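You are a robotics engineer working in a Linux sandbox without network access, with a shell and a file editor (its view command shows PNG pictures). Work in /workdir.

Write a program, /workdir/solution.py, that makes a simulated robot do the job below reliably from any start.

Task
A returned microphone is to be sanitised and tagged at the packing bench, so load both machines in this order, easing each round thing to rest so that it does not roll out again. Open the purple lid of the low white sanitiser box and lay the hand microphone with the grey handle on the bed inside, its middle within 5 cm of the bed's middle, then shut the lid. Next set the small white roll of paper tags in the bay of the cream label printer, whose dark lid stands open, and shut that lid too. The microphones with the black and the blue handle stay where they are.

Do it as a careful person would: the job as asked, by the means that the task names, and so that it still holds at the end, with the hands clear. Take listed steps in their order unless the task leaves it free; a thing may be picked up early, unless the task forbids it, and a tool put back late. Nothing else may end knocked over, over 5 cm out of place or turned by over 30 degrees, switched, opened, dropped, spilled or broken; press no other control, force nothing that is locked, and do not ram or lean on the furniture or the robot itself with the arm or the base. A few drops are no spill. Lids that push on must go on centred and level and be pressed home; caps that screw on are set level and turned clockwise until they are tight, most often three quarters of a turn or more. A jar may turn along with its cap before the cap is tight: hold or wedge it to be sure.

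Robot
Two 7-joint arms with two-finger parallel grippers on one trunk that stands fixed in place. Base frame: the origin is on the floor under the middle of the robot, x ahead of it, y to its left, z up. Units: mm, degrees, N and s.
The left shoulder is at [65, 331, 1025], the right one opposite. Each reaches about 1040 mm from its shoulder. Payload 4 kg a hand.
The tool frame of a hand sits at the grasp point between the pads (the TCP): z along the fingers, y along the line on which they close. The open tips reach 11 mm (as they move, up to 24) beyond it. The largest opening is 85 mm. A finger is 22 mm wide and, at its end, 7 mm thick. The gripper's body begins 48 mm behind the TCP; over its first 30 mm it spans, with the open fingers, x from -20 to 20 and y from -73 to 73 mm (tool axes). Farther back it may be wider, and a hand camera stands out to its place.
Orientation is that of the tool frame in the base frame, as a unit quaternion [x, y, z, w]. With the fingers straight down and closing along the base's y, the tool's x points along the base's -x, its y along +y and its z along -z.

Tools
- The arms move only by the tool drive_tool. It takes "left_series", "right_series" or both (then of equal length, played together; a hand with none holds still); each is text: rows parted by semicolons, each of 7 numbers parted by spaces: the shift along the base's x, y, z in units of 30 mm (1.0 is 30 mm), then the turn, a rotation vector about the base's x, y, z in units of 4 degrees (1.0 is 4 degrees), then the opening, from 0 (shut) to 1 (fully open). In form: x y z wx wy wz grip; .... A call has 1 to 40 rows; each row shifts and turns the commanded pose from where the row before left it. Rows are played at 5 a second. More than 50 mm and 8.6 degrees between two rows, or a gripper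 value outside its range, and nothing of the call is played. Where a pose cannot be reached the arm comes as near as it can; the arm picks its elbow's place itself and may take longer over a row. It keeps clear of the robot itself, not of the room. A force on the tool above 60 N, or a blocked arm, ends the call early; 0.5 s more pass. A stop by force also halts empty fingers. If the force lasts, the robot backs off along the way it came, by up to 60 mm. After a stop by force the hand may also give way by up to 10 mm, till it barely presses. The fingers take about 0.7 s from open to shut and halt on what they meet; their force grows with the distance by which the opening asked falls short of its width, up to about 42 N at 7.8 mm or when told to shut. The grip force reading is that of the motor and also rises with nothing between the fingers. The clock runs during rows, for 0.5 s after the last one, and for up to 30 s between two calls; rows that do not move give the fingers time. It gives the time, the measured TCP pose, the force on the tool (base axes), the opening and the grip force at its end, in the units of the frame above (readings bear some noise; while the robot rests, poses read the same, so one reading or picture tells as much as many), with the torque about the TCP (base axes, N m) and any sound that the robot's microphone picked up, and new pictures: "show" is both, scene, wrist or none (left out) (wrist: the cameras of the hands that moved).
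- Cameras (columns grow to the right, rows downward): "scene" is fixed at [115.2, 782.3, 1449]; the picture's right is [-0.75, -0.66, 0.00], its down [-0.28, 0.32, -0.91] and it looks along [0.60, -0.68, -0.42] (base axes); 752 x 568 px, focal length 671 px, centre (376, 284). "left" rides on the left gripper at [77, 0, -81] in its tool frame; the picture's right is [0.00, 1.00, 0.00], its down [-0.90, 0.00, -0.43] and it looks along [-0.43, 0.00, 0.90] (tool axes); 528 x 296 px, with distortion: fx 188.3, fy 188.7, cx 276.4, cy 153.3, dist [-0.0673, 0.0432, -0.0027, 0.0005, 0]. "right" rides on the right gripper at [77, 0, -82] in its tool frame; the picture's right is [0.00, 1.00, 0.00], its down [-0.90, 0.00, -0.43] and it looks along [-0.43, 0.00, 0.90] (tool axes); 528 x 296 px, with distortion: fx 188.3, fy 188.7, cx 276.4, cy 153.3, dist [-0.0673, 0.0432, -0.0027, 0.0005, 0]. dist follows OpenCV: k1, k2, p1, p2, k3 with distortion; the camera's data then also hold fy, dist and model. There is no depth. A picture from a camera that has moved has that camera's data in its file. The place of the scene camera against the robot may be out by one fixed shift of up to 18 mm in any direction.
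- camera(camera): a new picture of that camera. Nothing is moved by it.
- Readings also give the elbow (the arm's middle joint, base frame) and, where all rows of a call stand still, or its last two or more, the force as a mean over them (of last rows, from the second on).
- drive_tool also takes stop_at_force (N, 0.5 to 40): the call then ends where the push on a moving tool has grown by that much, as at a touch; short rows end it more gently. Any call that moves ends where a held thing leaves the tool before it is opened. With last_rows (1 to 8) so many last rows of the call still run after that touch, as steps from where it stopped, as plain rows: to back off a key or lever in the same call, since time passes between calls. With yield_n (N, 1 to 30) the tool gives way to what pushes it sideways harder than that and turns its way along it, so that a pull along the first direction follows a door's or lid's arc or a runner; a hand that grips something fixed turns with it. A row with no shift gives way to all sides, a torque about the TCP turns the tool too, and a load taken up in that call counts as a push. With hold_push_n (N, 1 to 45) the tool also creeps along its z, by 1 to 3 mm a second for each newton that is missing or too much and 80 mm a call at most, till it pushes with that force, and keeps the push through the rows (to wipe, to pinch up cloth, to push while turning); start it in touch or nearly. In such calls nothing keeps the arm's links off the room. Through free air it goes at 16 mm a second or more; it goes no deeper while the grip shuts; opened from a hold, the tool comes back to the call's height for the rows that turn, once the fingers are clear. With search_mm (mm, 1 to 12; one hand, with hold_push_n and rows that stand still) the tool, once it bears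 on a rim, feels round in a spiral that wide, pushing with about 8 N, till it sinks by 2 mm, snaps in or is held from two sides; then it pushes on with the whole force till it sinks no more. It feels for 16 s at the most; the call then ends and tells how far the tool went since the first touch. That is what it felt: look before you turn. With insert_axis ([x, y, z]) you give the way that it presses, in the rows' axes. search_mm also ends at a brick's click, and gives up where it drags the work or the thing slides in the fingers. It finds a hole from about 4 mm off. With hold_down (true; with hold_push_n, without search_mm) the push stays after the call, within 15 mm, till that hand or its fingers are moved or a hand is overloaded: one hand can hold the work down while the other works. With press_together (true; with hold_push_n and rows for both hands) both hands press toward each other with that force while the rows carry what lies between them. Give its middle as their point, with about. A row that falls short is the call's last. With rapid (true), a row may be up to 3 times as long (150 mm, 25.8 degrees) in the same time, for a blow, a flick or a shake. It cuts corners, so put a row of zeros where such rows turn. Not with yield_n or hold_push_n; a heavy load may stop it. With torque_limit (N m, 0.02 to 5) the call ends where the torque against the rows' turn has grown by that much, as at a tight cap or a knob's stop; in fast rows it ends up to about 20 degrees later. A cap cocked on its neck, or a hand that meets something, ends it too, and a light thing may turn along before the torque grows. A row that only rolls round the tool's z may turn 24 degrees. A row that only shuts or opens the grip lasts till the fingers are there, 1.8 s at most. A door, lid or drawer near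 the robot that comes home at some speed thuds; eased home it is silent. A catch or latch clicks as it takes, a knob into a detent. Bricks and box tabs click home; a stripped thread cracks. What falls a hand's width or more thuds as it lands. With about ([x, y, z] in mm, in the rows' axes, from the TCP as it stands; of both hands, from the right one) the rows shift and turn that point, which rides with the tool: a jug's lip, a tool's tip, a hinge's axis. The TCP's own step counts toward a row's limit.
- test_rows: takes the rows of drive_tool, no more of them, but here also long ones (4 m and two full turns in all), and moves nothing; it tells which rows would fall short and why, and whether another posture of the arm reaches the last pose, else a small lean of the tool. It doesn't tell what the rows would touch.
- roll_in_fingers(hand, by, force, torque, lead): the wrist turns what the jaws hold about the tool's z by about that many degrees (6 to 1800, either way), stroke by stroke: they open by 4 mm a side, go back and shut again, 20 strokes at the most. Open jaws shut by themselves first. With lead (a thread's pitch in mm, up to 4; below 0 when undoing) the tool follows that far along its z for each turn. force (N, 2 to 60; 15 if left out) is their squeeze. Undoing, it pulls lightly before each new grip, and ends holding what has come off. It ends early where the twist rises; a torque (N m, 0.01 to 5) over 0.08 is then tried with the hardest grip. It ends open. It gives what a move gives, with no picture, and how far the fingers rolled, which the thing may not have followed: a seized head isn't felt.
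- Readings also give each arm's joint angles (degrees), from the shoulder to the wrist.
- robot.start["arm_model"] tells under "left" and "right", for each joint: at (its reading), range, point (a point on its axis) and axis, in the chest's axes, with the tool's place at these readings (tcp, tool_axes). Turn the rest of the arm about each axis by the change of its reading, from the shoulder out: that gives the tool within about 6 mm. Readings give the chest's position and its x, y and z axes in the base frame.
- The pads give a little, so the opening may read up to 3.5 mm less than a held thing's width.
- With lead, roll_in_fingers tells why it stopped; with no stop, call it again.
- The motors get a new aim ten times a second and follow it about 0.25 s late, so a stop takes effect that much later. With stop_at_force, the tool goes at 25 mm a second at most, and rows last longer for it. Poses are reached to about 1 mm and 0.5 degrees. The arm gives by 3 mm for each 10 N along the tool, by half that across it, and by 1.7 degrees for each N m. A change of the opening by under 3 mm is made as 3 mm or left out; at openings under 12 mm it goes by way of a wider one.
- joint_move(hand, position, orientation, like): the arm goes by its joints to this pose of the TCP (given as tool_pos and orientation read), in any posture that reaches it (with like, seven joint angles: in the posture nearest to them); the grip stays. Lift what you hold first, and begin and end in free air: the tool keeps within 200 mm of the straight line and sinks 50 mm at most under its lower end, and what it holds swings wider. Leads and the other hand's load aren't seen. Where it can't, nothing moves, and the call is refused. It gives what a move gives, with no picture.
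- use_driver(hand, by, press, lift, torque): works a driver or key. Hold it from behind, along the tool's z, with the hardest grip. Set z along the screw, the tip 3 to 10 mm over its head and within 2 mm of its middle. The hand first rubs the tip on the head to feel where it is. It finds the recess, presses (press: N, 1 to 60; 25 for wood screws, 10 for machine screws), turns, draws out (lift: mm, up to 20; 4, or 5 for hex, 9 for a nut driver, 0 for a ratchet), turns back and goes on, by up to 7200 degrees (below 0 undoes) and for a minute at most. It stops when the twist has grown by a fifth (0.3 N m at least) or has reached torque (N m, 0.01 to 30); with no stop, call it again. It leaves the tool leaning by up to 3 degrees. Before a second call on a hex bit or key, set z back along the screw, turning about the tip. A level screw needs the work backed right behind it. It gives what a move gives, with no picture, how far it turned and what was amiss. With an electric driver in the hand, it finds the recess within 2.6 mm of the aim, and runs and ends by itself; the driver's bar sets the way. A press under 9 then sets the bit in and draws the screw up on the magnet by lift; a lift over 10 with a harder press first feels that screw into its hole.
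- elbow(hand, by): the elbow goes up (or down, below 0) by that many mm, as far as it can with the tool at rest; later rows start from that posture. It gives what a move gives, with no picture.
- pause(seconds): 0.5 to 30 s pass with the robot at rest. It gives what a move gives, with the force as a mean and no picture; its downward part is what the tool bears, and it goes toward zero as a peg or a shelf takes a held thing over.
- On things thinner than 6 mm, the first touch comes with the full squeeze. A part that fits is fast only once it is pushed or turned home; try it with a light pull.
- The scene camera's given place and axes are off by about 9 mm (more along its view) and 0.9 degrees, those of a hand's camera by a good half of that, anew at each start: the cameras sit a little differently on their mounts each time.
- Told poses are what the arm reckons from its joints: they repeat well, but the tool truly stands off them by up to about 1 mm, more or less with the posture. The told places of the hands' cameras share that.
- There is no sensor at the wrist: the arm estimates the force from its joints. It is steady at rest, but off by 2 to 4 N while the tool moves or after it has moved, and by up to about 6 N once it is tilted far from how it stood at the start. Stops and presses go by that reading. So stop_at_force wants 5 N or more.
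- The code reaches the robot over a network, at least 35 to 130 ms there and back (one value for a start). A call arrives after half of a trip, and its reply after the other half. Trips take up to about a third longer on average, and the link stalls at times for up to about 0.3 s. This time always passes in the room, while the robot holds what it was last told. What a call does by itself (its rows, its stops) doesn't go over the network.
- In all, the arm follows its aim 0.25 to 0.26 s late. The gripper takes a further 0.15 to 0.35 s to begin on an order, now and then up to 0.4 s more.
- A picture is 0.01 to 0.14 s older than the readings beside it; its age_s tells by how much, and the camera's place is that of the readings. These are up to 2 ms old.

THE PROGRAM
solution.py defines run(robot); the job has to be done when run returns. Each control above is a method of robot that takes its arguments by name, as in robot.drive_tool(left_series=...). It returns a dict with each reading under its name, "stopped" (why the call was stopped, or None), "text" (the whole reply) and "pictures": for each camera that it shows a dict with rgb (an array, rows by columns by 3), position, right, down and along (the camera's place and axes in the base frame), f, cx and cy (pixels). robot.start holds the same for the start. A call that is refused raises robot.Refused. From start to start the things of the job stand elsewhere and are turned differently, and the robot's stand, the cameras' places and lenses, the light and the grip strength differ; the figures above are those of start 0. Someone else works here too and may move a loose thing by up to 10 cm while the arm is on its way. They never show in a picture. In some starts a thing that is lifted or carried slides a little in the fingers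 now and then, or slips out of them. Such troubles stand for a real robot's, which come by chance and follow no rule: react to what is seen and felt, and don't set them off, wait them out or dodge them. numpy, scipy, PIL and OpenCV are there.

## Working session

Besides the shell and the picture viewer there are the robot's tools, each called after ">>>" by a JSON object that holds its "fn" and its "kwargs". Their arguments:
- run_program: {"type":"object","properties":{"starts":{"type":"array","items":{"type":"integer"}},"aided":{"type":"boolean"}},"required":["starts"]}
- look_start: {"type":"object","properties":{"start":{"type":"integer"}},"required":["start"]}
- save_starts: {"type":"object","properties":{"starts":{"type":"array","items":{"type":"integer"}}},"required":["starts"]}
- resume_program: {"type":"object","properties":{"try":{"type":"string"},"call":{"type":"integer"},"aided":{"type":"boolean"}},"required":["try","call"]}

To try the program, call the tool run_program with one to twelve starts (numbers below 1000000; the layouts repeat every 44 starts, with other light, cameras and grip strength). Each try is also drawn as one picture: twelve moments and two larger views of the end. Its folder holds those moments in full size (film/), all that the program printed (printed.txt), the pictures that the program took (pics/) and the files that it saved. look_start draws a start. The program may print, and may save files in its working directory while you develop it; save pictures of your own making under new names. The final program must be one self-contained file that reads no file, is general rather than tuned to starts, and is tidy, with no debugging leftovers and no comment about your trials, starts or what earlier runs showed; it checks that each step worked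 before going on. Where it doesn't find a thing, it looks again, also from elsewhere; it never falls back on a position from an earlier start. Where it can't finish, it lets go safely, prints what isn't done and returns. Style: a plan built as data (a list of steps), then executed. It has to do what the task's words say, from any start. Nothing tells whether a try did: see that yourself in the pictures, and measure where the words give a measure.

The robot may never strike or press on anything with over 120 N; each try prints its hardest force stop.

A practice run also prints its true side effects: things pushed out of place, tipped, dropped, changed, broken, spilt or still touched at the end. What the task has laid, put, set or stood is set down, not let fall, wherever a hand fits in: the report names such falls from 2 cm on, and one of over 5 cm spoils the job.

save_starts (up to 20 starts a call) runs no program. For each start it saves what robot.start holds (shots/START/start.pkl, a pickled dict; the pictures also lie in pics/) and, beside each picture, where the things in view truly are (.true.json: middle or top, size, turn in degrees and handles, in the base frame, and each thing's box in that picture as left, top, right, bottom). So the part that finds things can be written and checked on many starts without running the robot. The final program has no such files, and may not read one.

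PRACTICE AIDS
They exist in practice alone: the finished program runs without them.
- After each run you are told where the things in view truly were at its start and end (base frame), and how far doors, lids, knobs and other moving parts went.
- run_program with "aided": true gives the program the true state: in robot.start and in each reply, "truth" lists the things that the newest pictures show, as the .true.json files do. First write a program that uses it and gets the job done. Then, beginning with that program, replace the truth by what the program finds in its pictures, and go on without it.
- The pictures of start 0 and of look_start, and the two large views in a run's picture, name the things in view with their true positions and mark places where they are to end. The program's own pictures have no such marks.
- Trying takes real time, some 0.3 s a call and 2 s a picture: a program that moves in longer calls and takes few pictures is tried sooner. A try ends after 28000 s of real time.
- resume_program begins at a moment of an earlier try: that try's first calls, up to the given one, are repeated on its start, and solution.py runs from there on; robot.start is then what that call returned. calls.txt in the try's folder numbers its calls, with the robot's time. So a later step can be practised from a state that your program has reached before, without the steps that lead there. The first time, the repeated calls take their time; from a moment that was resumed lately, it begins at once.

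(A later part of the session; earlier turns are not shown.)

View /workdir/dev/m.png

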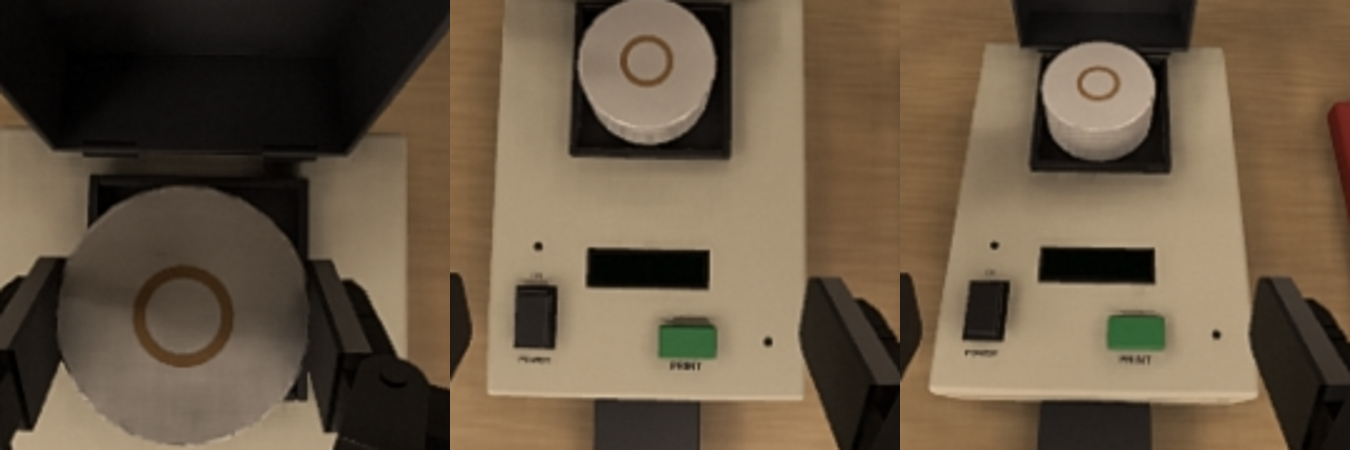

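>>> {"fn": "run_program", "kwargs": {"starts": [2025,2026,2028,2030,2031,2033,2036,2037,2044,2049,2053,2060]}}

```text
start 2025: the program ran to its end; ended at 274 s after 133 calls; force stops 0; side effects: none; picture: runs/022_start2025/film.png
truly, at the start (base frame, mm): microphone sanitiser lid middle [879.0, 410.0, 966.0], turned to -0.0 degrees (shut 0.0, open 100.0); hand microphone middle [651.0, 442.0, 902.0], turned -75.0 degrees; tag roll middle [579.0, -67.0, 895.0], turned -33.0 degrees; label printer roll bay top [900.0, -130.0, 942.0], turned -90.0 degrees; label printer lid middle [986.0, -130.0, 992.0], turned to 100.0 degrees (shut 0.0, open 100.0); battery pack middle [500.0, 200.0, 890.0], turned -90.0 degrees; hand microphone middle [490.0, 431.0, 902.0], turned -80.0 degrees; battery pack middle [500.0, 90.0, 890.0], turned -80.0 degrees; hand microphone middle [560.0, 441.0, 902.0], turned -85.0 degrees; uncrimped badge middle [510.0, -270.0, 883.0], turned -90.0 degrees; field recorder  switch middle [619.0, 160.0, 919.0], turned to -7.0 degrees (shut -7.0, open 7.0); field recorder record key middle [626.0, 95.0, 917.0], slid to -0.0 (shut 0.0, open 3.0); uncrimped badge middle [510.0, -340.0, 883.0], turned -90.0 degrees
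truly, at the end (base frame, mm): microphone sanitiser lid middle [879.0, 410.0, 966.0], turned to -0.0 degrees (shut 0.0, open 100.0); tag roll middle [899.0, -130.0, 957.0], turned -53.0 degrees; label printer roll bay top [900.0, -130.0, 942.0], turned -90.0 degrees; label printer lid middle [897.0, -130.0, 971.0], turned to -0.0 degrees (shut 0.0, open 100.0); battery pack middle [500.0, 200.0, 890.0], turned -90.0 degrees; uncrimped badge middle [510.0, -270.0, 883.0], turned -90.0 degrees; uncrimped badge middle [510.0, -340.0, 883.0], turned -90.0 degrees; hand microphone middle [490.0, 431.0, 902.0], turned -80.0 degrees; field recorder  switch middle [619.0, 160.0, 919.0], turned to -7.0 degrees (shut -7.0, open 7.0); battery pack middle [500.0, 90.0, 890.0], turned -80.0 degrees; uncrimped badge middle [510.0, -410.0, 883.0], turned -90.0 degrees; badge press lever middle [758.0, -370.0, 1120.0], turned to -42.0 degrees (shut -42.0, open 0.0); hand microphone middle [560.0, 441.0, 902.0], turned -85.0 degrees; field recorder record key middle [626.0, 95.0, 917.0], slid to -0.0 (shut 0.0, open 3.0); field recorder battery lid middle [731.0, 123.0, 936.0], turned to -0.0 degrees (shut 0.0, open 100.0); field recorder middle [707.0, 121.0, 904.0], turned -86.0 degrees
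truly, parts that move: microphone sanitiser lid turns from 0 (shut) to 100 (open) degrees: -0 at the start, -0 to 96.3 on the way, -0 at the end; label printer lid turns from 0 (shut) to 100 (open) degrees: 100 at the start, -0 to 100 on the way, -0 at the end; field recorder  switch turns from -7 (shut) to 7 (open) degrees: -7 at the start, -7 to -7 on the way, -7 at the end; field recorder record key slides from 0 (shut) to 3 (open) mm: -0 at the start, -0 to -0 on the way, -0 at the end; field recorder battery lid turns from 0 (shut) to 100 (open) degrees: -0 at the start, -0 to -0 on the way, -0 at the end; badge press lever turns from -42 (shut) to 0 (open) degrees: -42 at the start, -42 to -42 on the way, -42 at the end; microphone sanitiser start key slides from 0 (shut) to 3 (open) mm: -0 at the start, -0 to -0 on the way, -0 at the end; microphone sanitiser power switch turns from -7 (shut) to 7 (open) degrees: -7 at the start, -7 to -7 on the way, -7 at the end
Both machines are loaded and shut.

start 2026: the program ran to its end; ended at 305 s after 154 calls; force stops 0; side effects: none; picture: runs/022_start2026/film.png
truly, at the start (base frame, mm): microphone sanitiser lid middle [879.0, 410.0, 966.0], turned to -0.0 degrees (shut 0.0, open 100.0); hand microphone middle [676.0, 392.0, 902.0], turned -94.0 degrees; tag roll middle [615.0, -39.0, 895.0], turned -178.0 degrees; label printer roll bay top [900.0, -130.0, 942.0], turned -90.0 degrees; label printer lid middle [986.0, -130.0, 992.0], turned to 100.0 degrees (shut 0.0, open 100.0); battery pack middle [500.0, 90.0, 890.0], turned -80.0 degrees; uncrimped badge middle [510.0, -270.0, 883.0], turned -90.0 degrees; battery pack middle [500.0, 200.0, 890.0], turned -90.0 degrees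; field recorder record key middle [626.0, 95.0, 917.0], slid to -0.0 (shut 0.0, open 3.0); field recorder  switch middle [619.0, 160.0, 919.0], turned to -7.0 degrees (shut -7.0, open 7.0); hand microphone middle [490.0, 431.0, 902.0], turned -80.0 degrees; uncrimped badge middle [510.0, -340.0, 883.0], turned -90.0 degrees
truly, at the end (base frame, mm): microphone sanitiser lid middle [879.0, 410.0, 966.0], turned to -0.0 degrees (shut 0.0, open 100.0); tag roll middle [899.0, -130.0, 957.0], turned 162.0 degrees; label printer roll bay top [900.0, -130.0, 942.0], turned -90.0 degrees; label printer lid middle [897.0, -130.0, 971.0], turned to -0.0 degrees (shut 0.0, open 100.0); battery pack middle [500.0, 200.0, 890.0], turned -90.0 degrees; uncrimped badge middle [510.0, -270.0, 883.0], turned -90.0 degrees; uncrimped badge middle [510.0, -340.0, 883.0], turned -90.0 degrees; hand microphone middle [490.0, 431.0, 902.0], turned -80.0 degrees; field recorder  switch middle [619.0, 160.0, 919.0], turned to -7.0 degrees (shut -7.0, open 7.0); battery pack middle [500.0, 90.0, 890.0], turned -80.0 degrees; uncrimped badge middle [510.0, -410.0, 883.0], turned -90.0 degrees; badge press lever middle [758.0, -370.0, 1120.0], turned to -42.0 degrees (shut -42.0, open 0.0); hand microphone middle [560.0, 441.0, 902.0], turned -85.0 degrees; field recorder record key middle [626.0, 95.0, 917.0], slid to -0.0 (shut 0.0, open 3.0); field recorder battery lid middle [731.0, 123.0, 936.0], turned to -0.0 degrees (shut 0.0, open 100.0); field recorder middle [707.0, 121.0, 904.0], turned -86.0 degrees
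truly, parts that move: microphone sanitiser lid turns from 0 (shut) to 100 (open) degrees: -0 at the start, -0 to 97.7 on the way, -0 at the end; label printer lid turns from 0 (shut) to 100 (open) degrees: 100 at the start, -0 to 100 on the way, -0 at the end; field recorder record key slides from 0 (shut) to 3 (open) mm: -0 at the start, -0 to -0 on the way, -0 at the end; field recorder  switch turns from -7 (shut) to 7 (open) degrees: -7 at the start, -7 to -7 on the way, -7 at the end; field recorder battery lid turns from 0 (shut) to 100 (open) degrees: -0 at the start, -0 to -0 on the way, -0 at the end; badge press lever turns from -42 (shut) to 0 (open) degrees: -42 at the start, -42 to -42 on the way, -42 at the end; microphone sanitiser start key slides from 0 (shut) to 3 (open) mm: -0 at the start, -0 to -0 on the way, -0 at the end; microphone sanitiser power switch turns from -7 (shut) to 7 (open) degrees: -7 at the start, -7 to -7 on the way, -7 at the end
Could not find the sanitiser: the views of the sanitiser do not agree.
Both machines are loaded and shut.

start 2028: the program ran to its end; ended at 278 s after 133 calls; force stops 0; side effects: none; picture: runs/022_start2028/film.png
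truly, at the start (base frame, mm): microphone sanitiser lid middle [876.0, -366.0, 966.0], turned to -0.0 degrees (shut 0.0, open 100.0); hand microphone middle [729.0, -162.0, 902.0], turned -135.0 degrees; tag roll middle [260.0, -532.0, 895.0], turned 83.0 degrees; label printer roll bay top [509.0, -763.0, 942.0], turned -135.0 degrees; label printer lid middle [570.0, -824.0, 992.0], turned to 100.0 degrees (shut 0.0, open 100.0); field recorder record key middle [475.0, -410.0, 917.0], slid to -0.0 (shut 0.0, open 3.0); battery pack middle [382.0, -325.0, 890.0], turned -125.0 degrees; field recorder  switch middle [516.0, -360.0, 919.0], turned to -7.0 degrees (shut -7.0, open 7.0); field recorder battery lid middle [569.0, -465.0, 936.0], turned to -0.0 degrees (shut 0.0, open 100.0); field recorder middle [550.0, -449.0, 904.0], turned -131.0 degrees; battery pack middle [460.0, -247.0, 890.0], turned -135.0 degrees; label printer power switch middle [463.0, -640.0, 944.0], turned to -7.0 degrees (shut -7.0, open 7.0); label printer print key middle [403.0, -686.0, 942.0], slid to -0.0 (shut 0.0, open 3.0); hand microphone middle [616.0, -77.0, 902.0], turned -125.0 degrees; uncrimped badge middle [135.0, -587.0, 883.0], turned -135.0 degrees; label printer middle [446.0, -700.0, 914.0], turned -135.0 degrees
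truly, at the end (base frame, mm): microphone sanitiser lid middle [876.0, -367.0, 966.0], turned to -0.0 degrees (shut 0.0, open 100.0); microphone sanitiser bed top [877.0, -367.0, 920.0], turned -135.0 degrees; label printer roll bay top [509.0, -763.0, 942.0], turned -135.0 degrees; label printer lid middle [507.0, -761.0, 971.0], turned to -0.0 degrees (shut 0.0, open 100.0); battery pack middle [460.0, -247.0, 890.0], turned -135.0 degrees; field recorder  switch middle [516.0, -360.0, 919.0], turned to -7.0 degrees (shut -7.0, open 7.0); battery pack middle [382.0, -325.0, 890.0], turned -125.0 degrees; field recorder record key middle [475.0, -410.0, 917.0], slid to -0.0 (shut 0.0, open 3.0); field recorder battery lid middle [569.0, -465.0, 936.0], turned to -0.0 degrees (shut 0.0, open 100.0); field recorder middle [550.0, -449.0, 904.0], turned -131.0 degrees; hand microphone middle [616.0, -77.0, 902.0], turned -125.0 degrees; hand microphone middle [673.0, -119.0, 902.0], turned -130.0 degrees; microphone sanitiser start key middle [746.0, -336.0, 922.0], slid to -0.0 (shut 0.0, open 3.0)
truly, parts that move: microphone sanitiser lid turns from 0 (shut) to 100 (open) degrees: -0 at the start, -0 to 96.8 on the way, -0 at the end; label printer lid turns from 0 (shut) to 100 (open) degrees: 100 at the start, -0 to 100 on the way, -0 at the end; field recorder record key slides from 0 (shut) to 3 (open) mm: -0 at the start, -0 to -0 on the way, -0 at the end; field recorder  switch turns from -7 (shut) to 7 (open) degrees: -7 at the start, -7 to -7 on the way, -7 at the end; field recorder battery lid turns from 0 (shut) to 100 (open) degrees: -0 at the start, -0 to -0 on the way, -0 at the end; label printer power switch turns from -7 (shut) to 7 (open) degrees: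 -7 at the start, -7 to -7 on the way, -7 at the end; label printer print key slides from 0 (shut) to 3 (open) mm: -0 at the start, -0 to -0 on the way, -0 at the end; microphone sanitiser start key slides from 0 (shut) to 3 (open) mm: -0 at the start, -0 to -0 on the way, -0 at the end
Both machines are loaded and shut.

start 2030: the program ran to its end; ended at 283 s after 133 calls; force stops 0; side effects: none; picture: runs/022_start2030/film.png
truly, at the start (base frame, mm): microphone sanitiser lid middle [879.0, 460.0, 966.0], turned to -0.0 degrees (shut 0.0, open 100.0); hand microphone middle [637.0, 527.0, 902.0], turned 83.0 degrees; tag roll middle [550.0, 27.0, 895.0], turned 160.0 degrees; label printer roll bay top [900.0, -80.0, 942.0], turned -90.0 degrees; label printer lid middle [986.0, -80.0, 992.0], turned to 100.0 degrees (shut 0.0, open 100.0); battery pack middle [500.0, 250.0, 890.0], turned -90.0 degrees; battery pack middle [500.0, 140.0, 890.0], turned -80.0 degrees; hand microphone middle [490.0, 481.0, 902.0], turned -80.0 degrees; field recorder  switch middle [619.0, 210.0, 919.0], turned to -7.0 degrees (shut -7.0, open 7.0); uncrimped badge middle [510.0, -220.0, 883.0], turned -90.0 degrees; field recorder record key middle [626.0, 145.0, 917.0], slid to -0.0 (shut 0.0, open 3.0); hand microphone middle [560.0, 491.0, 902.0], turned -85.0 degrees; uncrimped badge middle [510.0, -290.0, 883.0], turned -90.0 degrees; field recorder middle [707.0, 171.0, 904.0], turned -86.0 degrees; field recorder battery lid middle [731.0, 173.0, 936.0], turned to -0.0 degrees (shut 0.0, open 100.0); uncrimped badge middle [510.0, -360.0, 883.0], turned -90.0 degrees
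truly, at the end (base frame, mm): microphone sanitiser lid middle [879.0, 460.0, 966.0], turned to -0.0 degrees (shut 0.0, open 100.0); tag roll middle [899.0, -79.0, 957.0], turned 140.0 degrees; label printer roll bay top [900.0, -80.0, 942.0], turned -90.0 degrees; label printer lid middle [897.0, -80.0, 971.0], turned to -0.0 degrees (shut 0.0, open 100.0); battery pack middle [500.0, 250.0, 890.0], turned -90.0 degrees; uncrimped badge middle [510.0, -220.0, 883.0], turned -90.0 degrees; uncrimped badge middle [510.0, -290.0, 883.0], turned -90.0 degrees; battery pack middle [500.0, 140.0, 890.0], turned -80.0 degrees; field recorder  switch middle [619.0, 210.0, 919.0], turned to -7.0 degrees (shut -7.0, open 7.0); uncrimped badge middle [510.0, -360.0, 883.0], turned -90.0 degrees; badge press lever middle [758.0, -320.0, 1120.0], turned to -42.0 degrees (shut -42.0, open 0.0); field recorder record key middle [626.0, 145.0, 917.0], slid to -0.0 (shut 0.0, open 3.0); hand microphone middle [490.0, 481.0, 902.0], turned -80.0 degrees; hand microphone middle [560.0, 491.0, 902.0], turned -85.0 degrees; field recorder middle [707.0, 171.0, 904.0], turned -86.0 degrees; field recorder battery lid middle [731.0, 173.0, 936.0], turned to -0.0 degrees (shut 0.0, open 100.0)
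truly, parts that move: microphone sanitiser lid turns from 0 (shut) to 100 (open) degrees: -0 at the start, -0 to 97 on the way, -0 at the end; label printer lid turns from 0 (shut) to 100 (open) degrees: 100 at the start, -0 to 100 on the way, -0 at the end; field recorder  switch turns from -7 (shut) to 7 (open) degrees: -7 at the start, -7 to -7 on the way, -7 at the end; field recorder record key slides from 0 (shut) to 3 (open) mm: -0 at the start, -0 to -0 on the way, -0 at the end; field recorder battery lid turns from 0 (shut) to 100 (open) degrees: -0 at the start, -0 to -0 on the way, -0 at the end; badge press lever turns from -42 (shut) to 0 (open) degrees: -42 at the start, -42 to -42 on the way, -42 at the end; microphone sanitiser start key slides from 0 (shut) to 3 (open) mm: -0 at the start, -0 to -0 on the way, -0 at the end; microphone sanitiser power switch turns from -7 (shut) to 7 (open) degrees: -7 at the start, -7 to -7 on the way, -7 at the end
Both machines are loaded and shut.

start 2031: the program ran to its end; ended at 266 s after 133 calls; force stops 0; side effects: none; picture: runs/022_start2031/film.png
truly, at the start (base frame, mm): microphone sanitiser lid middle [879.0, 410.0, 966.0], turned to -0.0 degrees (shut 0.0, open 100.0); hand microphone middle [630.0, 451.0, 902.0], turned -90.0 degrees; tag roll middle [524.0, -42.0, 895.0], turned -124.0 degrees; label printer roll bay top [900.0, -130.0, 942.0], turned -90.0 degrees; label printer lid middle [986.0, -130.0, 992.0], turned to 100.0 degrees (shut 0.0, open 100.0); uncrimped badge middle [510.0, -270.0, 883.0], turned -90.0 degrees; foam windscreen middle [530.0, 720.0, 912.0]; battery pack middle [500.0, 90.0, 890.0], turned -80.0 degrees; hand microphone middle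 [490.0, 431.0, 902.0], turned -80.0 degrees; uncrimped badge middle [510.0, -340.0, 883.0], turned -90.0 degrees; foam windscreen middle [530.0, 810.0, 912.0]; field recorder record key middle [626.0, 95.0, 917.0], slid to -0.0 (shut 0.0, open 3.0); hand microphone middle [560.0, 441.0, 902.0], turned -85.0 degrees
truly, at the end (base frame, mm): microphone sanitiser lid middle [879.0, 410.0, 966.0], turned to -0.0 degrees (shut 0.0, open 100.0); tag roll middle [900.0, -129.0, 957.0], turned -144.0 degrees; label printer roll bay top [900.0, -130.0, 942.0], turned -90.0 degrees; label printer lid middle [897.0, -130.0, 971.0], turned to -0.0 degrees (shut 0.0, open 100.0); battery pack middle [500.0, 200.0, 890.0], turned -90.0 degrees; uncrimped badge middle [510.0, -270.0, 883.0], turned -90.0 degrees; uncrimped badge middle [510.0, -340.0, 883.0], turned -90.0 degrees; hand microphone middle [490.0, 431.0, 902.0], turned -80.0 degrees; field recorder  switch middle [619.0, 160.0, 919.0], turned to -7.0 degrees (shut -7.0, open 7.0); battery pack middle [500.0, 90.0, 890.0], turned -80.0 degrees; uncrimped badge middle [510.0, -410.0, 883.0], turned -90.0 degrees; badge press lever middle [758.0, -370.0, 1120.0], turned to -42.0 degrees (shut -42.0, open 0.0); hand microphone middle [560.0, 441.0, 902.0], turned -85.0 degrees; field recorder record key middle [626.0, 95.0, 917.0], slid to -0.0 (shut 0.0, open 3.0); field recorder battery lid middle [731.0, 123.0, 936.0], turned to -0.0 degrees (shut 0.0, open 100.0); field recorder middle [707.0, 121.0, 904.0], turned -86.0 degrees
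truly, parts that move: microphone sanitiser lid turns from 0 (shut) to 100 (open) degrees: -0 at the start, -0 to 96.7 on the way, -0 at the end; label printer lid turns from 0 (shut) to 100 (open) degrees: 100 at the start, -0 to 100 on the way, -0 at the end; field recorder record key slides from 0 (shut) to 3 (open) mm: -0 at the start, -0 to -0 on the way, -0 at the end; field recorder  switch turns from -7 (shut) to 7 (open) degrees: -7 at the start, -7 to -7 on the way, -7 at the end; field recorder battery lid turns from 0 (shut) to 100 (open) degrees: -0 at the start, -0 to -0 on the way, -0 at the end; badge press lever turns from -42 (shut) to 0 (open) degrees: -42 at the start, -42 to -42 on the way, -42 at the end; microphone sanitiser start key slides from 0 (shut) to 3 (open) mm: -0 at the start, -0 to -0 on the way, -0 at the end; microphone sanitiser power switch turns from -7 (shut) to 7 (open) degrees: -7 at the start, -7 to -7 on the way, -7 at the end
Both machines are loaded and shut.

start 2033: the program ran to its end; ended at 291 s after 134 calls; force stops 0; side effects: none; picture: runs/022_start2033/film.png
truly, at the start (base frame, mm): microphone sanitiser lid middle [879.0, 410.0, 966.0], turned to -0.0 degrees (shut 0.0, open 100.0); hand microphone middle [688.0, 416.0, 902.0], turned 89.0 degrees; tag roll middle [562.0, -53.0, 895.0], turned 31.0 degrees; label printer roll bay top [900.0, -130.0, 942.0], turned -90.0 degrees; label printer lid middle [986.0, -130.0, 992.0], turned to 100.0 degrees (shut 0.0, open 100.0); battery pack middle [500.0, 200.0, 890.0], turned -90.0 degrees; battery pack middle [500.0, 90.0, 890.0], turned -80.0 degrees; hand microphone middle [490.0, 431.0, 902.0], turned -80.0 degrees;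 field recorder  switch middle [619.0, 160.0, 919.0], turned to -7.0 degrees (shut -7.0, open 7.0); field recorder record key middle [626.0, 95.0, 917.0], slid to -0.0 (shut 0.0, open 3.0); hand microphone middle [560.0, 441.0, 902.0], turned -85.0 degrees; uncrimped badge middle [510.0, -270.0, 883.0], turned -90.0 degrees; field recorder middle [707.0, 121.0, 904.0], turned -86.0 degrees; field recorder battery lid middle [731.0, 123.0, 936.0], turned to -0.0 degrees (shut 0.0, open 100.0); uncrimped badge middle [510.0, -340.0, 883.0], turned -90.0 degrees
truly, at the end (base frame, mm): microphone sanitiser lid middle [879.0, 410.0, 966.0], turned to -0.0 degrees (shut 0.0, open 100.0); tag roll middle [900.0, -128.0, 957.0], turned 12.0 degrees; label printer roll bay top [900.0, -130.0, 942.0], turned -90.0 degrees; label printer lid middle [897.0, -130.0, 971.0], turned to -0.0 degrees (shut 0.0, open 100.0); battery pack middle [500.0, 200.0, 890.0], turned -90.0 degrees; uncrimped badge middle [510.0, -270.0, 883.0], turned -90.0 degrees; uncrimped badge middle [510.0, -340.0, 883.0], turned -90.0 degrees; hand microphone middle [490.0, 431.0, 902.0], turned -80.0 degrees; field recorder  switch middle [619.0, 160.0, 919.0], turned to -7.0 degrees (shut -7.0, open 7.0); battery pack middle [500.0, 90.0, 890.0], turned -80.0 degrees; uncrimped badge middle [510.0, -410.0, 883.0], turned -90.0 degrees; badge press lever middle [758.0, -370.0, 1120.0], turned to -42.0 degrees (shut -42.0, open 0.0); hand microphone middle [560.0, 441.0, 902.0], turned -85.0 degrees; field recorder record key middle [626.0, 95.0, 917.0], slid to -0.0 (shut 0.0, open 3.0); field recorder middle [707.0, 121.0, 904.0], turned -86.0 degrees; field recorder battery lid middle [731.0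, 123.0, 936.0], turned to -0.0 degrees (shut 0.0, open 100.0)
truly, parts that move: microphone sanitiser lid turns from 0 (shut) to 100 (open) degrees: -0 at the start, -0 to 96.7 on the way, -0 at the end; label printer lid turns from 0 (shut) to 100 (open) degrees: 100 at the start, -0 to 100 on the way, -0 at the end; field recorder  switch turns from -7 (shut) to 7 (open) degrees: -7 at the start, -7 to -7 on the way, -7 at the end; field recorder record key slides from 0 (shut) to 3 (open) mm: -0 at the start, -0 to -0 on the way, -0 at the end; field recorder battery lid turns from 0 (shut) to 100 (open) degrees: -0 at the start, -0 to -0 on the way, -0 at the end; badge press lever turns from -42 (shut) to 0 (open) degrees: -42 at the start, -42 to -42 on the way, -42 at the end; microphone sanitiser start key slides from 0 (shut) to 3 (open) mm: -0 at the start, -0 to -0 on the way, -0 at the end; microphone sanitiser power switch turns from -7 (shut) to 7 (open) degrees: -7 at the start, -7 to -7 on the way, -7 at the end
Both machines are loaded and shut.

start 2036: the program ran to its end; ended at 284 s after 133 calls; force stops 0; side effects: none; picture: runs/022_start2036/film.png
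truly, at the start (base frame, mm): microphone sanitiser lid middle [879.0, 460.0, 966.0], turned to -0.0 degrees (shut 0.0, open 100.0); hand microphone middle [630.0, 501.0, 902.0], turned -90.0 degrees; tag roll middle [523.0, -110.0, 895.0], turned -14.0 degrees; label printer roll bay top [900.0, -80.0, 942.0], turned -90.0 degrees; label printer lid middle [986.0, -80.0, 992.0], turned to 100.0 degrees (shut 0.0, open 100.0); battery pack middle [500.0, 250.0, 890.0], turned -90.0 degrees; battery pack middle [500.0, 140.0, 890.0], turned -80.0 degrees; uncrimped badge middle [510.0, -220.0, 883.0], turned -90.0 degrees; hand microphone middle [490.0, 481.0, 902.0], turned -80.0 degrees; field recorder  switch middle [619.0, 210.0, 919.0], turned to -7.0 degrees (shut -7.0, open 7.0); uncrimped badge middle [510.0, -290.0, 883.0], turned -90.0 degrees; hand microphone middle [560.0, 491.0, 902.0], turned -85.0 degrees; field recorder record key middle [626.0, 145.0, 917.0], slid to -0.0 (shut 0.0, open 3.0); uncrimped badge middle [510.0, -360.0, 883.0], turned -90.0 degrees; field recorder middle [707.0, 171.0, 904.0], turned -86.0 degrees
truly, at the end (base frame, mm): microphone sanitiser lid middle [879.0, 460.0, 966.0], turned to -0.0 degrees (shut 0.0, open 100.0); tag roll middle [901.0, -79.0, 957.0], turned -24.0 degrees; label printer roll bay top [900.0, -80.0, 942.0], turned -90.0 degrees; label printer lid middle [897.0, -80.0, 971.0], turned to -0.0 degrees (shut 0.0, open 100.0); battery pack middle [500.0, 250.0, 890.0], turned -90.0 degrees; uncrimped badge middle [510.0, -220.0, 883.0], turned -90.0 degrees; uncrimped badge middle [510.0, -290.0, 883.0], turned -90.0 degrees; battery pack middle [500.0, 140.0, 890.0], turned -80.0 degrees;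 field recorder  switch middle [619.0, 210.0, 919.0], turned to -7.0 degrees (shut -7.0, open 7.0); uncrimped badge middle [510.0, -360.0, 883.0], turned -90.0 degrees; badge press lever middle [758.0, -320.0, 1120.0], turned to -42.0 degrees (shut -42.0, open 0.0); field recorder record key middle [626.0, 145.0, 917.0], slid to -0.0 (shut 0.0, open 3.0); hand microphone middle [490.0, 481.0, 902.0], turned -80.0 degrees; hand microphone middle [560.0, 491.0, 902.0], turned -85.0 degrees; field recorder middle [707.0, 171.0, 904.0], turned -86.0 degrees; field recorder battery lid middle [731.0, 173.0, 936.0], turned to -0.0 degrees (shut 0.0, open 100.0)
truly, parts that move: microphone sanitiser lid turns from 0 (shut) to 100 (open) degrees: -0 at the start, -0 to 97.5 on the way, -0 at the end; label printer lid turns from 0 (shut) to 100 (open) degrees: 100 at the start, -0 to 100 on the way, -0 at the end; field recorder  switch turns from -7 (shut) to 7 (open) degrees: -7 at the start, -7 to -7 on the way, -7 at the end; field recorder record key slides from 0 (shut) to 3 (open) mm: -0 at the start, -0 to -0 on the way, -0 at the end; field recorder battery lid turns from 0 (shut) to 100 (open) degrees: -0 at the start, -0 to -0 on the way, -0 at the end; badge press lever turns from -42 (shut) to 0 (open) degrees: -42 at the start, -42 to -42 on the way, -42 at the end; microphone sanitiser start key slides from 0 (shut) to 3 (open) mm: -0 at the start, -0 to -0 on the way, -0 at the end; microphone sanitiser power switch turns from -7 (shut) to 7 (open) degrees: -7 at the start, -7 to -7 on the way, -7 at the end
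Both machines are loaded and shut.

start 2037: the program ran to its end; ended at 275 s after 133 calls; force stops 0; side effects: none; picture: runs/022_start2037/film.png
truly, at the start (base frame, mm): microphone sanitiser lid middle [879.0, 460.0, 966.0], turned to -0.0 degrees (shut 0.0, open 100.0); hand microphone middle [630.0, 501.0, 902.0], turned -90.0 degrees; tag roll middle [548.0, -114.0, 895.0], turned 33.0 degrees; label printer roll bay top [900.0, -80.0, 942.0], turned -90.0 degrees; label printer lid middle [986.0, -80.0, 992.0], turned to 100.0 degrees (shut 0.0, open 100.0); uncrimped badge middle [510.0, -220.0, 883.0], turned -90.0 degrees; battery pack middle [500.0, 140.0, 890.0], turned -80.0 degrees; uncrimped badge middle [510.0, -290.0, 883.0], turned -90.0 degrees; battery pack middle [500.0, 250.0, 890.0], turned -90.0 degrees; uncrimped badge middle [510.0, -360.0, 883.0], turned -90.0 degrees; field recorder record key middle [626.0, 145.0, 917.0], slid to -0.0 (shut 0.0, open 3.0); hand microphone middle [490.0, 481.0, 902.0], turned -80.0 degrees; field recorder  switch middle [619.0, 210.0, 919.0], turned to -7.0 degrees (shut -7.0, open 7.0)
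truly, at the end (base frame, mm): microphone sanitiser lid middle [879.0, 460.0, 966.0], turned to -0.0 degrees (shut 0.0, open 100.0); tag roll middle [900.0, -78.0, 957.0], turned 33.0 degrees; label printer roll bay top [900.0, -80.0, 942.0], turned -90.0 degrees; label printer lid middle [897.0, -80.0, 971.0], turned to -0.0 degrees (shut 0.0, open 100.0); battery pack middle [500.0, 250.0, 890.0], turned -90.0 degrees; uncrimped badge middle [510.0, -220.0, 883.0], turned -90.0 degrees; uncrimped badge middle [510.0, -290.0, 883.0], turned -90.0 degrees; battery pack middle [500.0, 140.0, 890.0], turned -80.0 degrees; field recorder  switch middle [619.0, 210.0, 919.0], turned to -7.0 degrees (shut -7.0, open 7.0); uncrimped badge middle [510.0, -360.0, 883.0], turned -90.0 degrees; badge press lever middle [758.0, -320.0, 1120.0], turned to -42.0 degrees (shut -42.0, open 0.0); field recorder record key middle [626.0, 145.0, 917.0], slid to -0.0 (shut 0.0, open 3.0); hand microphone middle [490.0, 481.0, 902.0], turned -80.0 degrees; hand microphone middle [560.0, 491.0, 902.0], turned -85.0 degrees; field recorder middle [707.0, 171.0, 904.0], turned -86.0 degrees; field recorder battery lid middle [731.0, 173.0, 936.0], turned to -0.0 degrees (shut 0.0, open 100.0)
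truly, parts that move: microphone sanitiser lid turns from 0 (shut) to 100 (open) degrees: -0 at the start, -0 to 95.9 on the way, -0 at the end; label printer lid turns from 0 (shut) to 100 (open) degrees: 100 at the start, -0 to 100 on the way, -0 at the end; field recorder record key slides from 0 (shut) to 3 (open) mm: -0 at the start, -0 to -0 on the way, -0 at the end; field recorder  switch turns from -7 (shut) to 7 (open) degrees: -7 at the start, -7 to -7 on the way, -7 at the end; field recorder battery lid turns from 0 (shut) to 100 (open) degrees: -0 at the start, -0 to -0 on the way, -0 at the end; badge press lever turns from -42 (shut) to 0 (open) degrees: -42 at the start, -42 to -42 on the way, -42 at the end; microphone sanitiser start key slides from 0 (shut) to 3 (open) mm: -0 at the start, -0 to -0 on the way, -0 at the end; microphone sanitiser power switch turns from -7 (shut) to 7 (open) degrees: -7 at the start, -7 to -7 on the way, -7 at the end
Both machines are loaded and shut.

start 2044: the program ran to its end; ended at 332 s after 158 calls; force stops 0; side effects: none; picture: runs/022_start2044/film.png
truly, at the start (base frame, mm): microphone sanitiser lid middle [876.0, -366.0, 966.0], turned to -0.0 degrees (shut 0.0, open 100.0); hand microphone middle [740.0, -177.0, 902.0], turned 50.0 degrees; tag roll middle [307.0, -437.0, 895.0], turned 70.0 degrees; label printer roll bay top [509.0, -763.0, 942.0], turned -135.0 degrees; label printer lid middle [570.0, -824.0, 992.0], turned to 100.0 degrees (shut 0.0, open 100.0); field recorder record key middle [475.0, -410.0, 917.0], slid to -0.0 (shut 0.0, open 3.0); field recorder  switch middle [516.0, -360.0, 919.0], turned to -7.0 degrees (shut -7.0, open 7.0); field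 recorder battery lid middle [569.0, -465.0, 936.0], turned to -0.0 degrees (shut 0.0, open 100.0); battery pack middle [382.0, -325.0, 890.0], turned -125.0 degrees; label printer power switch middle [463.0, -640.0, 944.0], turned to -7.0 degrees (shut -7.0, open 7.0); field recorder middle [550.0, -449.0, 904.0], turned -131.0 degrees; hand microphone middle [616.0, -77.0, 902.0], turned -125.0 degrees; label printer print key middle [403.0, -686.0, 942.0], slid to -0.0 (shut 0.0, open 3.0); battery pack middle [460.0, -247.0, 890.0], turned -135.0 degrees; hand microphone middle [673.0, -119.0, 902.0], turned -130.0 degrees; label printer middle [446.0, -700.0, 914.0], turned -135.0 degrees
truly, at the end (base frame, mm): microphone sanitiser lid middle [876.0, -366.0, 966.0], turned to -0.0 degrees (shut 0.0, open 100.0); label printer roll bay top [510.0, -764.0, 942.0], turned -135.0 degrees; label printer lid middle [507.0, -761.0, 971.0], turned to -0.0 degrees (shut 0.0, open 100.0); battery pack middle [460.0, -247.0, 890.0], turned -135.0 degrees; field recorder  switch middle [516.0, -360.0, 919.0], turned to -7.0 degrees (shut -7.0, open 7.0); battery pack middle [382.0, -325.0, 890.0], turned -125.0 degrees; field recorder record key middle [475.0, -410.0, 917.0], slid to -0.0 (shut 0.0, open 3.0); field recorder battery lid middle [569.0, -465.0, 936.0], turned to -0.0 degrees (shut 0.0, open 100.0); field recorder middle [550.0, -449.0, 904.0], turned -131.0 degrees; hand microphone middle [616.0, -77.0, 902.0], turned -125.0 degrees; hand microphone middle [673.0, -119.0, 902.0], turned -130.0 degrees; microphone sanitiser start key middle [746.0, -336.0, 922.0], slid to -0.0 (shut 0.0, open 3.0)
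truly, parts that move: microphone sanitiser lid turns from 0 (shut) to 100 (open) degrees: -0 at the start, -0 to 96.8 on the way, -0 at the end; label printer lid turns from 0 (shut) to 100 (open) degrees: 100 at the start, -0 to 100 on the way, -0 at the end; field recorder record key slides from 0 (shut) to 3 (open) mm: -0 at the start, -0 to -0 on the way, -0 at the end; field recorder  switch turns from -7 (shut) to 7 (open) degrees: -7 at the start, -7 to -7 on the way, -7 at the end; field recorder battery lid turns from 0 (shut) to 100 (open) degrees: -0 at the start, -0 to -0 on the way, -0 at the end; label printer power switch turns from -7 (shut) to 7 (open) degrees: -7 at the start, -7 to -7 on the way, -7 at the end; label printer print key slides from 0 (shut) to 3 (open) mm: -0 at the start, -0 to -0 on the way, -0 at the end; badge press lever turns from -42 (shut) to 0 (open) degrees: -42 at the start, -42 to -42 on the way, -42 at the end
Could not set the tag roll in the bay: the tag roll is no longer where it was seen.
Both machines are loaded and shut.

start 2049: the program ran to its end; ended at 278 s after 133 calls; force stops 0; side effects: none; picture: runs/022_start2049/film.png
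truly, at the start (base frame, mm): microphone sanitiser lid middle [911.0, -331.0, 966.0], turned to -0.0 degrees (shut 0.0, open 100.0); hand microphone middle [721.0, -208.0, 902.0], turned 26.0 degrees; tag roll middle [293.0, -557.0, 895.0], turned 178.0 degrees; label printer roll bay top [545.0, -728.0, 942.0], turned -135.0 degrees; label printer lid middle [606.0, -789.0, 992.0], turned to 100.0 degrees (shut 0.0, open 100.0); label printer power switch middle [499.0, -604.0, 944.0], turned to -7.0 degrees (shut -7.0, open 7.0); label printer print key middle [439.0, -650.0, 942.0], slid to -0.0 (shut 0.0, open 3.0); field recorder record key middle [510.0, -375.0, 917.0], slid to -0.0 (shut 0.0, open 3.0); badge press lever middle [275.0, -798.0, 1120.0], turned to -42.0 degrees (shut -42.0, open 0.0); hand microphone middle [651.0, -41.0, 902.0], turned -125.0 degrees; field recorder battery lid middle [604.0, -430.0, 936.0], turned to -0.0 degrees (shut 0.0, open 100.0); field recorder middle [586.0, -414.0, 904.0], turned -131.0 degrees; battery pack middle [495.0, -212.0, 890.0], turned -135.0 degrees; label printer middle [481.0, -664.0, 914.0], turned -135.0 degrees; field recorder  switch middle [551.0, -324.0, 919.0], turned to -7.0 degrees (shut -7.0, open 7.0); battery pack middle [417.0, -290.0, 890.0], turned -125.0 degrees
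truly, at the end (base frame, mm): microphone sanitiser lid middle [912.0, -331.0, 966.0], turned to -0.0 degrees (shut 0.0, open 100.0); microphone sanitiser bed top [912.0, -332.0, 920.0], turned -135.0 degrees; label printer roll bay top [545.0, -728.0, 942.0], turned -135.0 degrees; label printer lid middle [543.0, -726.0, 971.0], turned to -0.0 degrees (shut 0.0, open 100.0); battery pack middle [417.0, -290.0, 890.0], turned -125.0 degrees; field recorder  switch middle [551.0, -324.0, 919.0], turned to -7.0 degrees (shut -7.0, open 7.0); battery pack middle [495.0, -212.0, 890.0], turned -135.0 degrees; field recorder record key middle [510.0, -375.0, 917.0], slid to -0.0 (shut 0.0, open 3.0); field recorder battery lid middle [604.0, -430.0, 936.0], turned to -0.0 degrees (shut 0.0, open 100.0); field recorder middle [586.0, -414.0, 904.0], turned -131.0 degrees; hand microphone middle [651.0, -41.0, 902.0], turned -125.0 degrees; hand microphone middle [708.0, -84.0, 902.0], turned -130.0 degrees; label printer power switch middle [499.0, -604.0, 944.0], turned to -7.0 degrees (shut -7.0, open 7.0)
truly, parts that move: microphone sanitiser lid turns from 0 (shut) to 100 (open) degrees: -0 at the start, -0 to 97.4 on the way, -0 at the end; label printer lid turns from 0 (shut) to 100 (open) degrees: 100 at the start, -0 to 100 on the way, -0 at the end; label printer power switch turns from -7 (shut) to 7 (open) degrees: -7 at the start, -7 to -7 on the way, -7 at the end; label printer print key slides from 0 (shut) to 3 (open) mm: -0 at the start, -0 to -0 on the way, -0 at the end; field recorder record key slides from 0 (shut) to 3 (open) mm: -0 at the start, -0 to -0 on the way, -0 at the end; badge press lever turns from -42 (shut) to 0 (open) degrees: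 -42 at the start, -42 to -42 on the way, -42 at the end; field recorder battery lid turns from 0 (shut) to 100 (open) degrees: -0 at the start, -0 to -0 on the way, -0 at the end; field recorder  switch turns from -7 (shut) to 7 (open) degrees: -7 at the start, -7 to -7 on the way, -7 at the end
Both machines are loaded and shut.

start 2053: the program ran to its end; ended at 374 s after 188 calls; force stops 0; side effects: none; picture: runs/022_start2053/film.png
truly, at the start (base frame, mm): microphone sanitiser lid middle [876.0, -366.0, 966.0], turned to -0.0 degrees (shut 0.0, open 100.0); hand microphone middle [761.0, -186.0, 902.0], turned -128.0 degrees; tag roll middle [287.0, -568.0, 895.0], turned 28.0 degrees; label printer roll bay top [509.0, -763.0, 942.0], turned -135.0 degrees; label printer lid middle [570.0, -824.0, 992.0], turned to 100.0 degrees (shut 0.0, open 100.0); battery pack middle [382.0, -325.0, 890.0], turned -125.0 degrees; battery pack middle [460.0, -247.0, 890.0], turned -135.0 degrees; field recorder record key middle [475.0, -410.0, 917.0], slid to -0.0 (shut 0.0, open 3.0); hand microphone middle [616.0, -77.0, 902.0], turned -125.0 degrees; field recorder  switch middle [516.0, -360.0, 919.0], turned to -7.0 degrees (shut -7.0, open 7.0); hand microphone middle [673.0, -119.0, 902.0], turned -130.0 degrees; field recorder battery lid middle [569.0, -465.0, 936.0], turned to -0.0 degrees (shut 0.0, open 100.0); field recorder middle [550.0, -449.0, 904.0], turned -131.0 degrees; label printer power switch middle [463.0, -640.0, 944.0], turned to -7.0 degrees (shut -7.0, open 7.0); uncrimped badge middle [135.0, -587.0, 883.0], turned -135.0 degrees; label printer print key middle [403.0, -686.0, 942.0], slid to -0.0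 (shut 0.0, open 3.0)
truly, at the end (base frame, mm): microphone sanitiser lid middle [876.0, -366.0, 966.0], turned to -0.0 degrees (shut 0.0, open 100.0); microphone sanitiser bed top [877.0, -367.0, 920.0], turned -135.0 degrees; label printer roll bay top [510.0, -764.0, 942.0], turned -135.0 degrees; label printer lid middle [507.0, -761.0, 971.0], turned to -0.0 degrees (shut 0.0, open 100.0); battery pack middle [460.0, -247.0, 890.0], turned -135.0 degrees; field recorder  switch middle [516.0, -360.0, 919.0], turned to -7.0 degrees (shut -7.0, open 7.0); battery pack middle [382.0, -325.0, 890.0], turned -125.0 degrees; field recorder record key middle [475.0, -410.0, 917.0], slid to -0.0 (shut 0.0, open 3.0); field recorder battery lid middle [569.0, -465.0, 936.0], turned to -0.0 degrees (shut 0.0, open 100.0); field recorder middle [550.0, -449.0, 904.0], turned -131.0 degrees; hand microphone middle [616.0, -77.0, 902.0], turned -125.0 degrees; hand microphone middle [673.0, -119.0, 902.0], turned -130.0 degrees; microphone sanitiser start key middle [746.0, -336.0, 922.0], slid to -0.0 (shut 0.0, open 3.0)
truly, parts that move: microphone sanitiser lid turns from 0 (shut) to 100 (open) degrees: -0 at the start, -0 to 96.8 on the way, -0 at the end; label printer lid turns from 0 (shut) to 100 (open) degrees: 100 at the start, -0 to 100 on the way, -0 at the end; field recorder record key slides from 0 (shut) to 3 (open) mm: -0 at the start, -0 to -0 on the way, -0 at the end; field recorder  switch turns from -7 (shut) to 7 (open) degrees: -7 at the start, -7 to -7 on the way, -7 at the end; field recorder battery lid turns from 0 (shut) to 100 (open) degrees: -0 at the start, -0 to -0 on the way, -0 at the end; label printer power switch turns from -7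 (shut) to 7 (open) degrees: -7 at the start, -7 to -7 on the way, -7 at the end; label printer print key slides from 0 (shut) to 3 (open) mm: -0 at the start, -0 to -0 on the way, -0 at the end; microphone sanitiser start key slides from 0 (shut) to 3 (open) mm: -0 at the start, -0 to -0 on the way, -0 at the end
Could not set the tag roll in the bay: it slipped out of the right hand.
Could not set the tag roll in the bay: it slipped out of the right hand.
Both machines are loaded and shut.

start 2060: the program ran to its end; ended at 604 s after 337 calls; force stops 0; side effects: tag roll was dropped, not set down; tag roll was let fall 7 cm into its place; picture: runs/022_start2060/film.png
truly, at the start (base frame, mm): microphone sanitiser lid middle [911.0, -331.0, 966.0], turned to -0.0 degrees (shut 0.0, open 100.0); hand microphone middle [749.0, -149.0, 902.0], turned -133.0 degrees; tag roll middle [381.0, -433.0, 895.0], turned 74.0 degrees; label printer roll bay top [545.0, -728.0, 942.0], turned -135.0 degrees; label printer lid middle [606.0, -789.0, 992.0], turned to 100.0 degrees (shut 0.0, open 100.0); field recorder record key middle [510.0, -375.0, 917.0], slid to -0.0 (shut 0.0, open 3.0); battery pack middle [417.0, -290.0, 890.0], turned -125.0 degrees; hand microphone middle [651.0, -41.0, 902.0], turned -125.0 degrees; label printer power switch middle [499.0, -604.0, 944.0], turned to -7.0 degrees (shut -7.0, open 7.0); battery pack middle [495.0, -212.0, 890.0], turned -135.0 degrees; label printer print key middle [439.0, -650.0, 942.0], slid to -0.0 (shut 0.0, open 3.0); field recorder  switch middle [551.0, -324.0, 919.0], turned to -7.0 degrees (shut -7.0, open 7.0); field recorder battery lid middle [604.0, -430.0, 936.0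], turned to -0.0 degrees (shut 0.0, open 100.0); uncrimped badge middle [170.0, -551.0, 883.0], turned -135.0 degrees; field recorder middle [586.0, -414.0, 904.0], turned -131.0 degrees; hand microphone middle [708.0, -84.0, 902.0], turned -130.0 degrees
truly, at the end (base frame, mm): microphone sanitiser lid middle [912.0, -331.0, 966.0], turned to -0.0 degrees (shut 0.0, open 100.0); microphone sanitiser bed top [912.0, -332.0, 920.0], turned -135.0 degrees; tag roll middle [440.0, -548.0, 909.0], turned 37.0 degrees; label printer roll bay top [545.0, -728.0, 942.0], turned -135.0 degrees; label printer lid middle [606.0, -789.0, 992.0], turned to 100.0 degrees (shut 0.0, open 100.0); battery pack middle [417.0, -290.0, 890.0], turned -125.0 degrees; field recorder  switch middle [551.0, -324.0, 919.0], turned to -7.0 degrees (shut -7.0, open 7.0); battery pack middle [495.0, -212.0, 890.0], turned -135.0 degrees; field recorder record key middle [510.0, -375.0, 917.0], slid to -0.0 (shut 0.0, open 3.0); field recorder battery lid middle [604.0, -430.0, 936.0], turned to -0.0 degrees (shut 0.0, open 100.0); field recorder middle [586.0, -414.0, 904.0], turned -131.0 degrees; hand microphone middle [651.0, -41.0, 902.0], turned -125.0 degrees; hand microphone middle [708.0, -84.0, 902.0], turned -130.0 degrees; label printer power switch middle [499.0, -604.0, 944.0], turned to -7.0 degrees (shut -7.0, open 7.0)
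truly, parts that move: microphone sanitiser lid turns from 0 (shut) to 100 (open) degrees: -0 at the start, -0 to 97.7 on the way, -0 at the end; label printer lid turns from 0 (shut) to 100 (open) degrees: 100 at the start, 100 to 100 on the way, 100 at the end; field recorder record key slides from 0 (shut) to 3 (open) mm: -0 at the start, -0 to -0 on the way, -0 at the end; label printer power switch turns from -7 (shut) to 7 (open) degrees: -7 at the start, -7 to -7 on the way, -7 at the end; label printer print key slides from 0 (shut) to 3 (open) mm: -0 at the start, -0 to -0 on the way, -0 at the end; field recorder  switch turns from -7 (shut) to 7 (open) degrees: -7 at the start, -7 to -7 on the way, -7 at the end; field recorder battery lid turns from 0 (shut) to 100 (open) degrees: -0 at the start, -0 to -0 on the way, -0 at the end; badge press lever turns from -42 (shut) to 0 (open) degrees: -42 at the start, -42 to -42 on the way, -42 at the end
Could not set the tag roll in the bay: it slipped out of the right hand.
Could not set the tag roll in the bay: the fingers met something on the way down.
Could not see that the tag roll lies the right way up: the fingers met something on the way down.
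Could not set the tag roll in the bay: the fingers met something on the way down.
Could not set the tag roll in the bay: the fingers met something on the way down.
Could not see that the tag roll lies the right way up: the fingers met something on the way down.
Could not set the tag roll in the bay: the fingers met something on the way down.
Could not set the tag roll in the bay: the fingers met something on the way down.
Could not set the tag roll in the bay: the fingers met something on the way down.
Could not set the tag roll in the bay: the fingers met something on the way down.
Could not set the tag roll in the bay: the fingers met something on the way down.
Not done: set the tag roll in the bay; shut the printer's lid; draw the hand clear of the printer.
```

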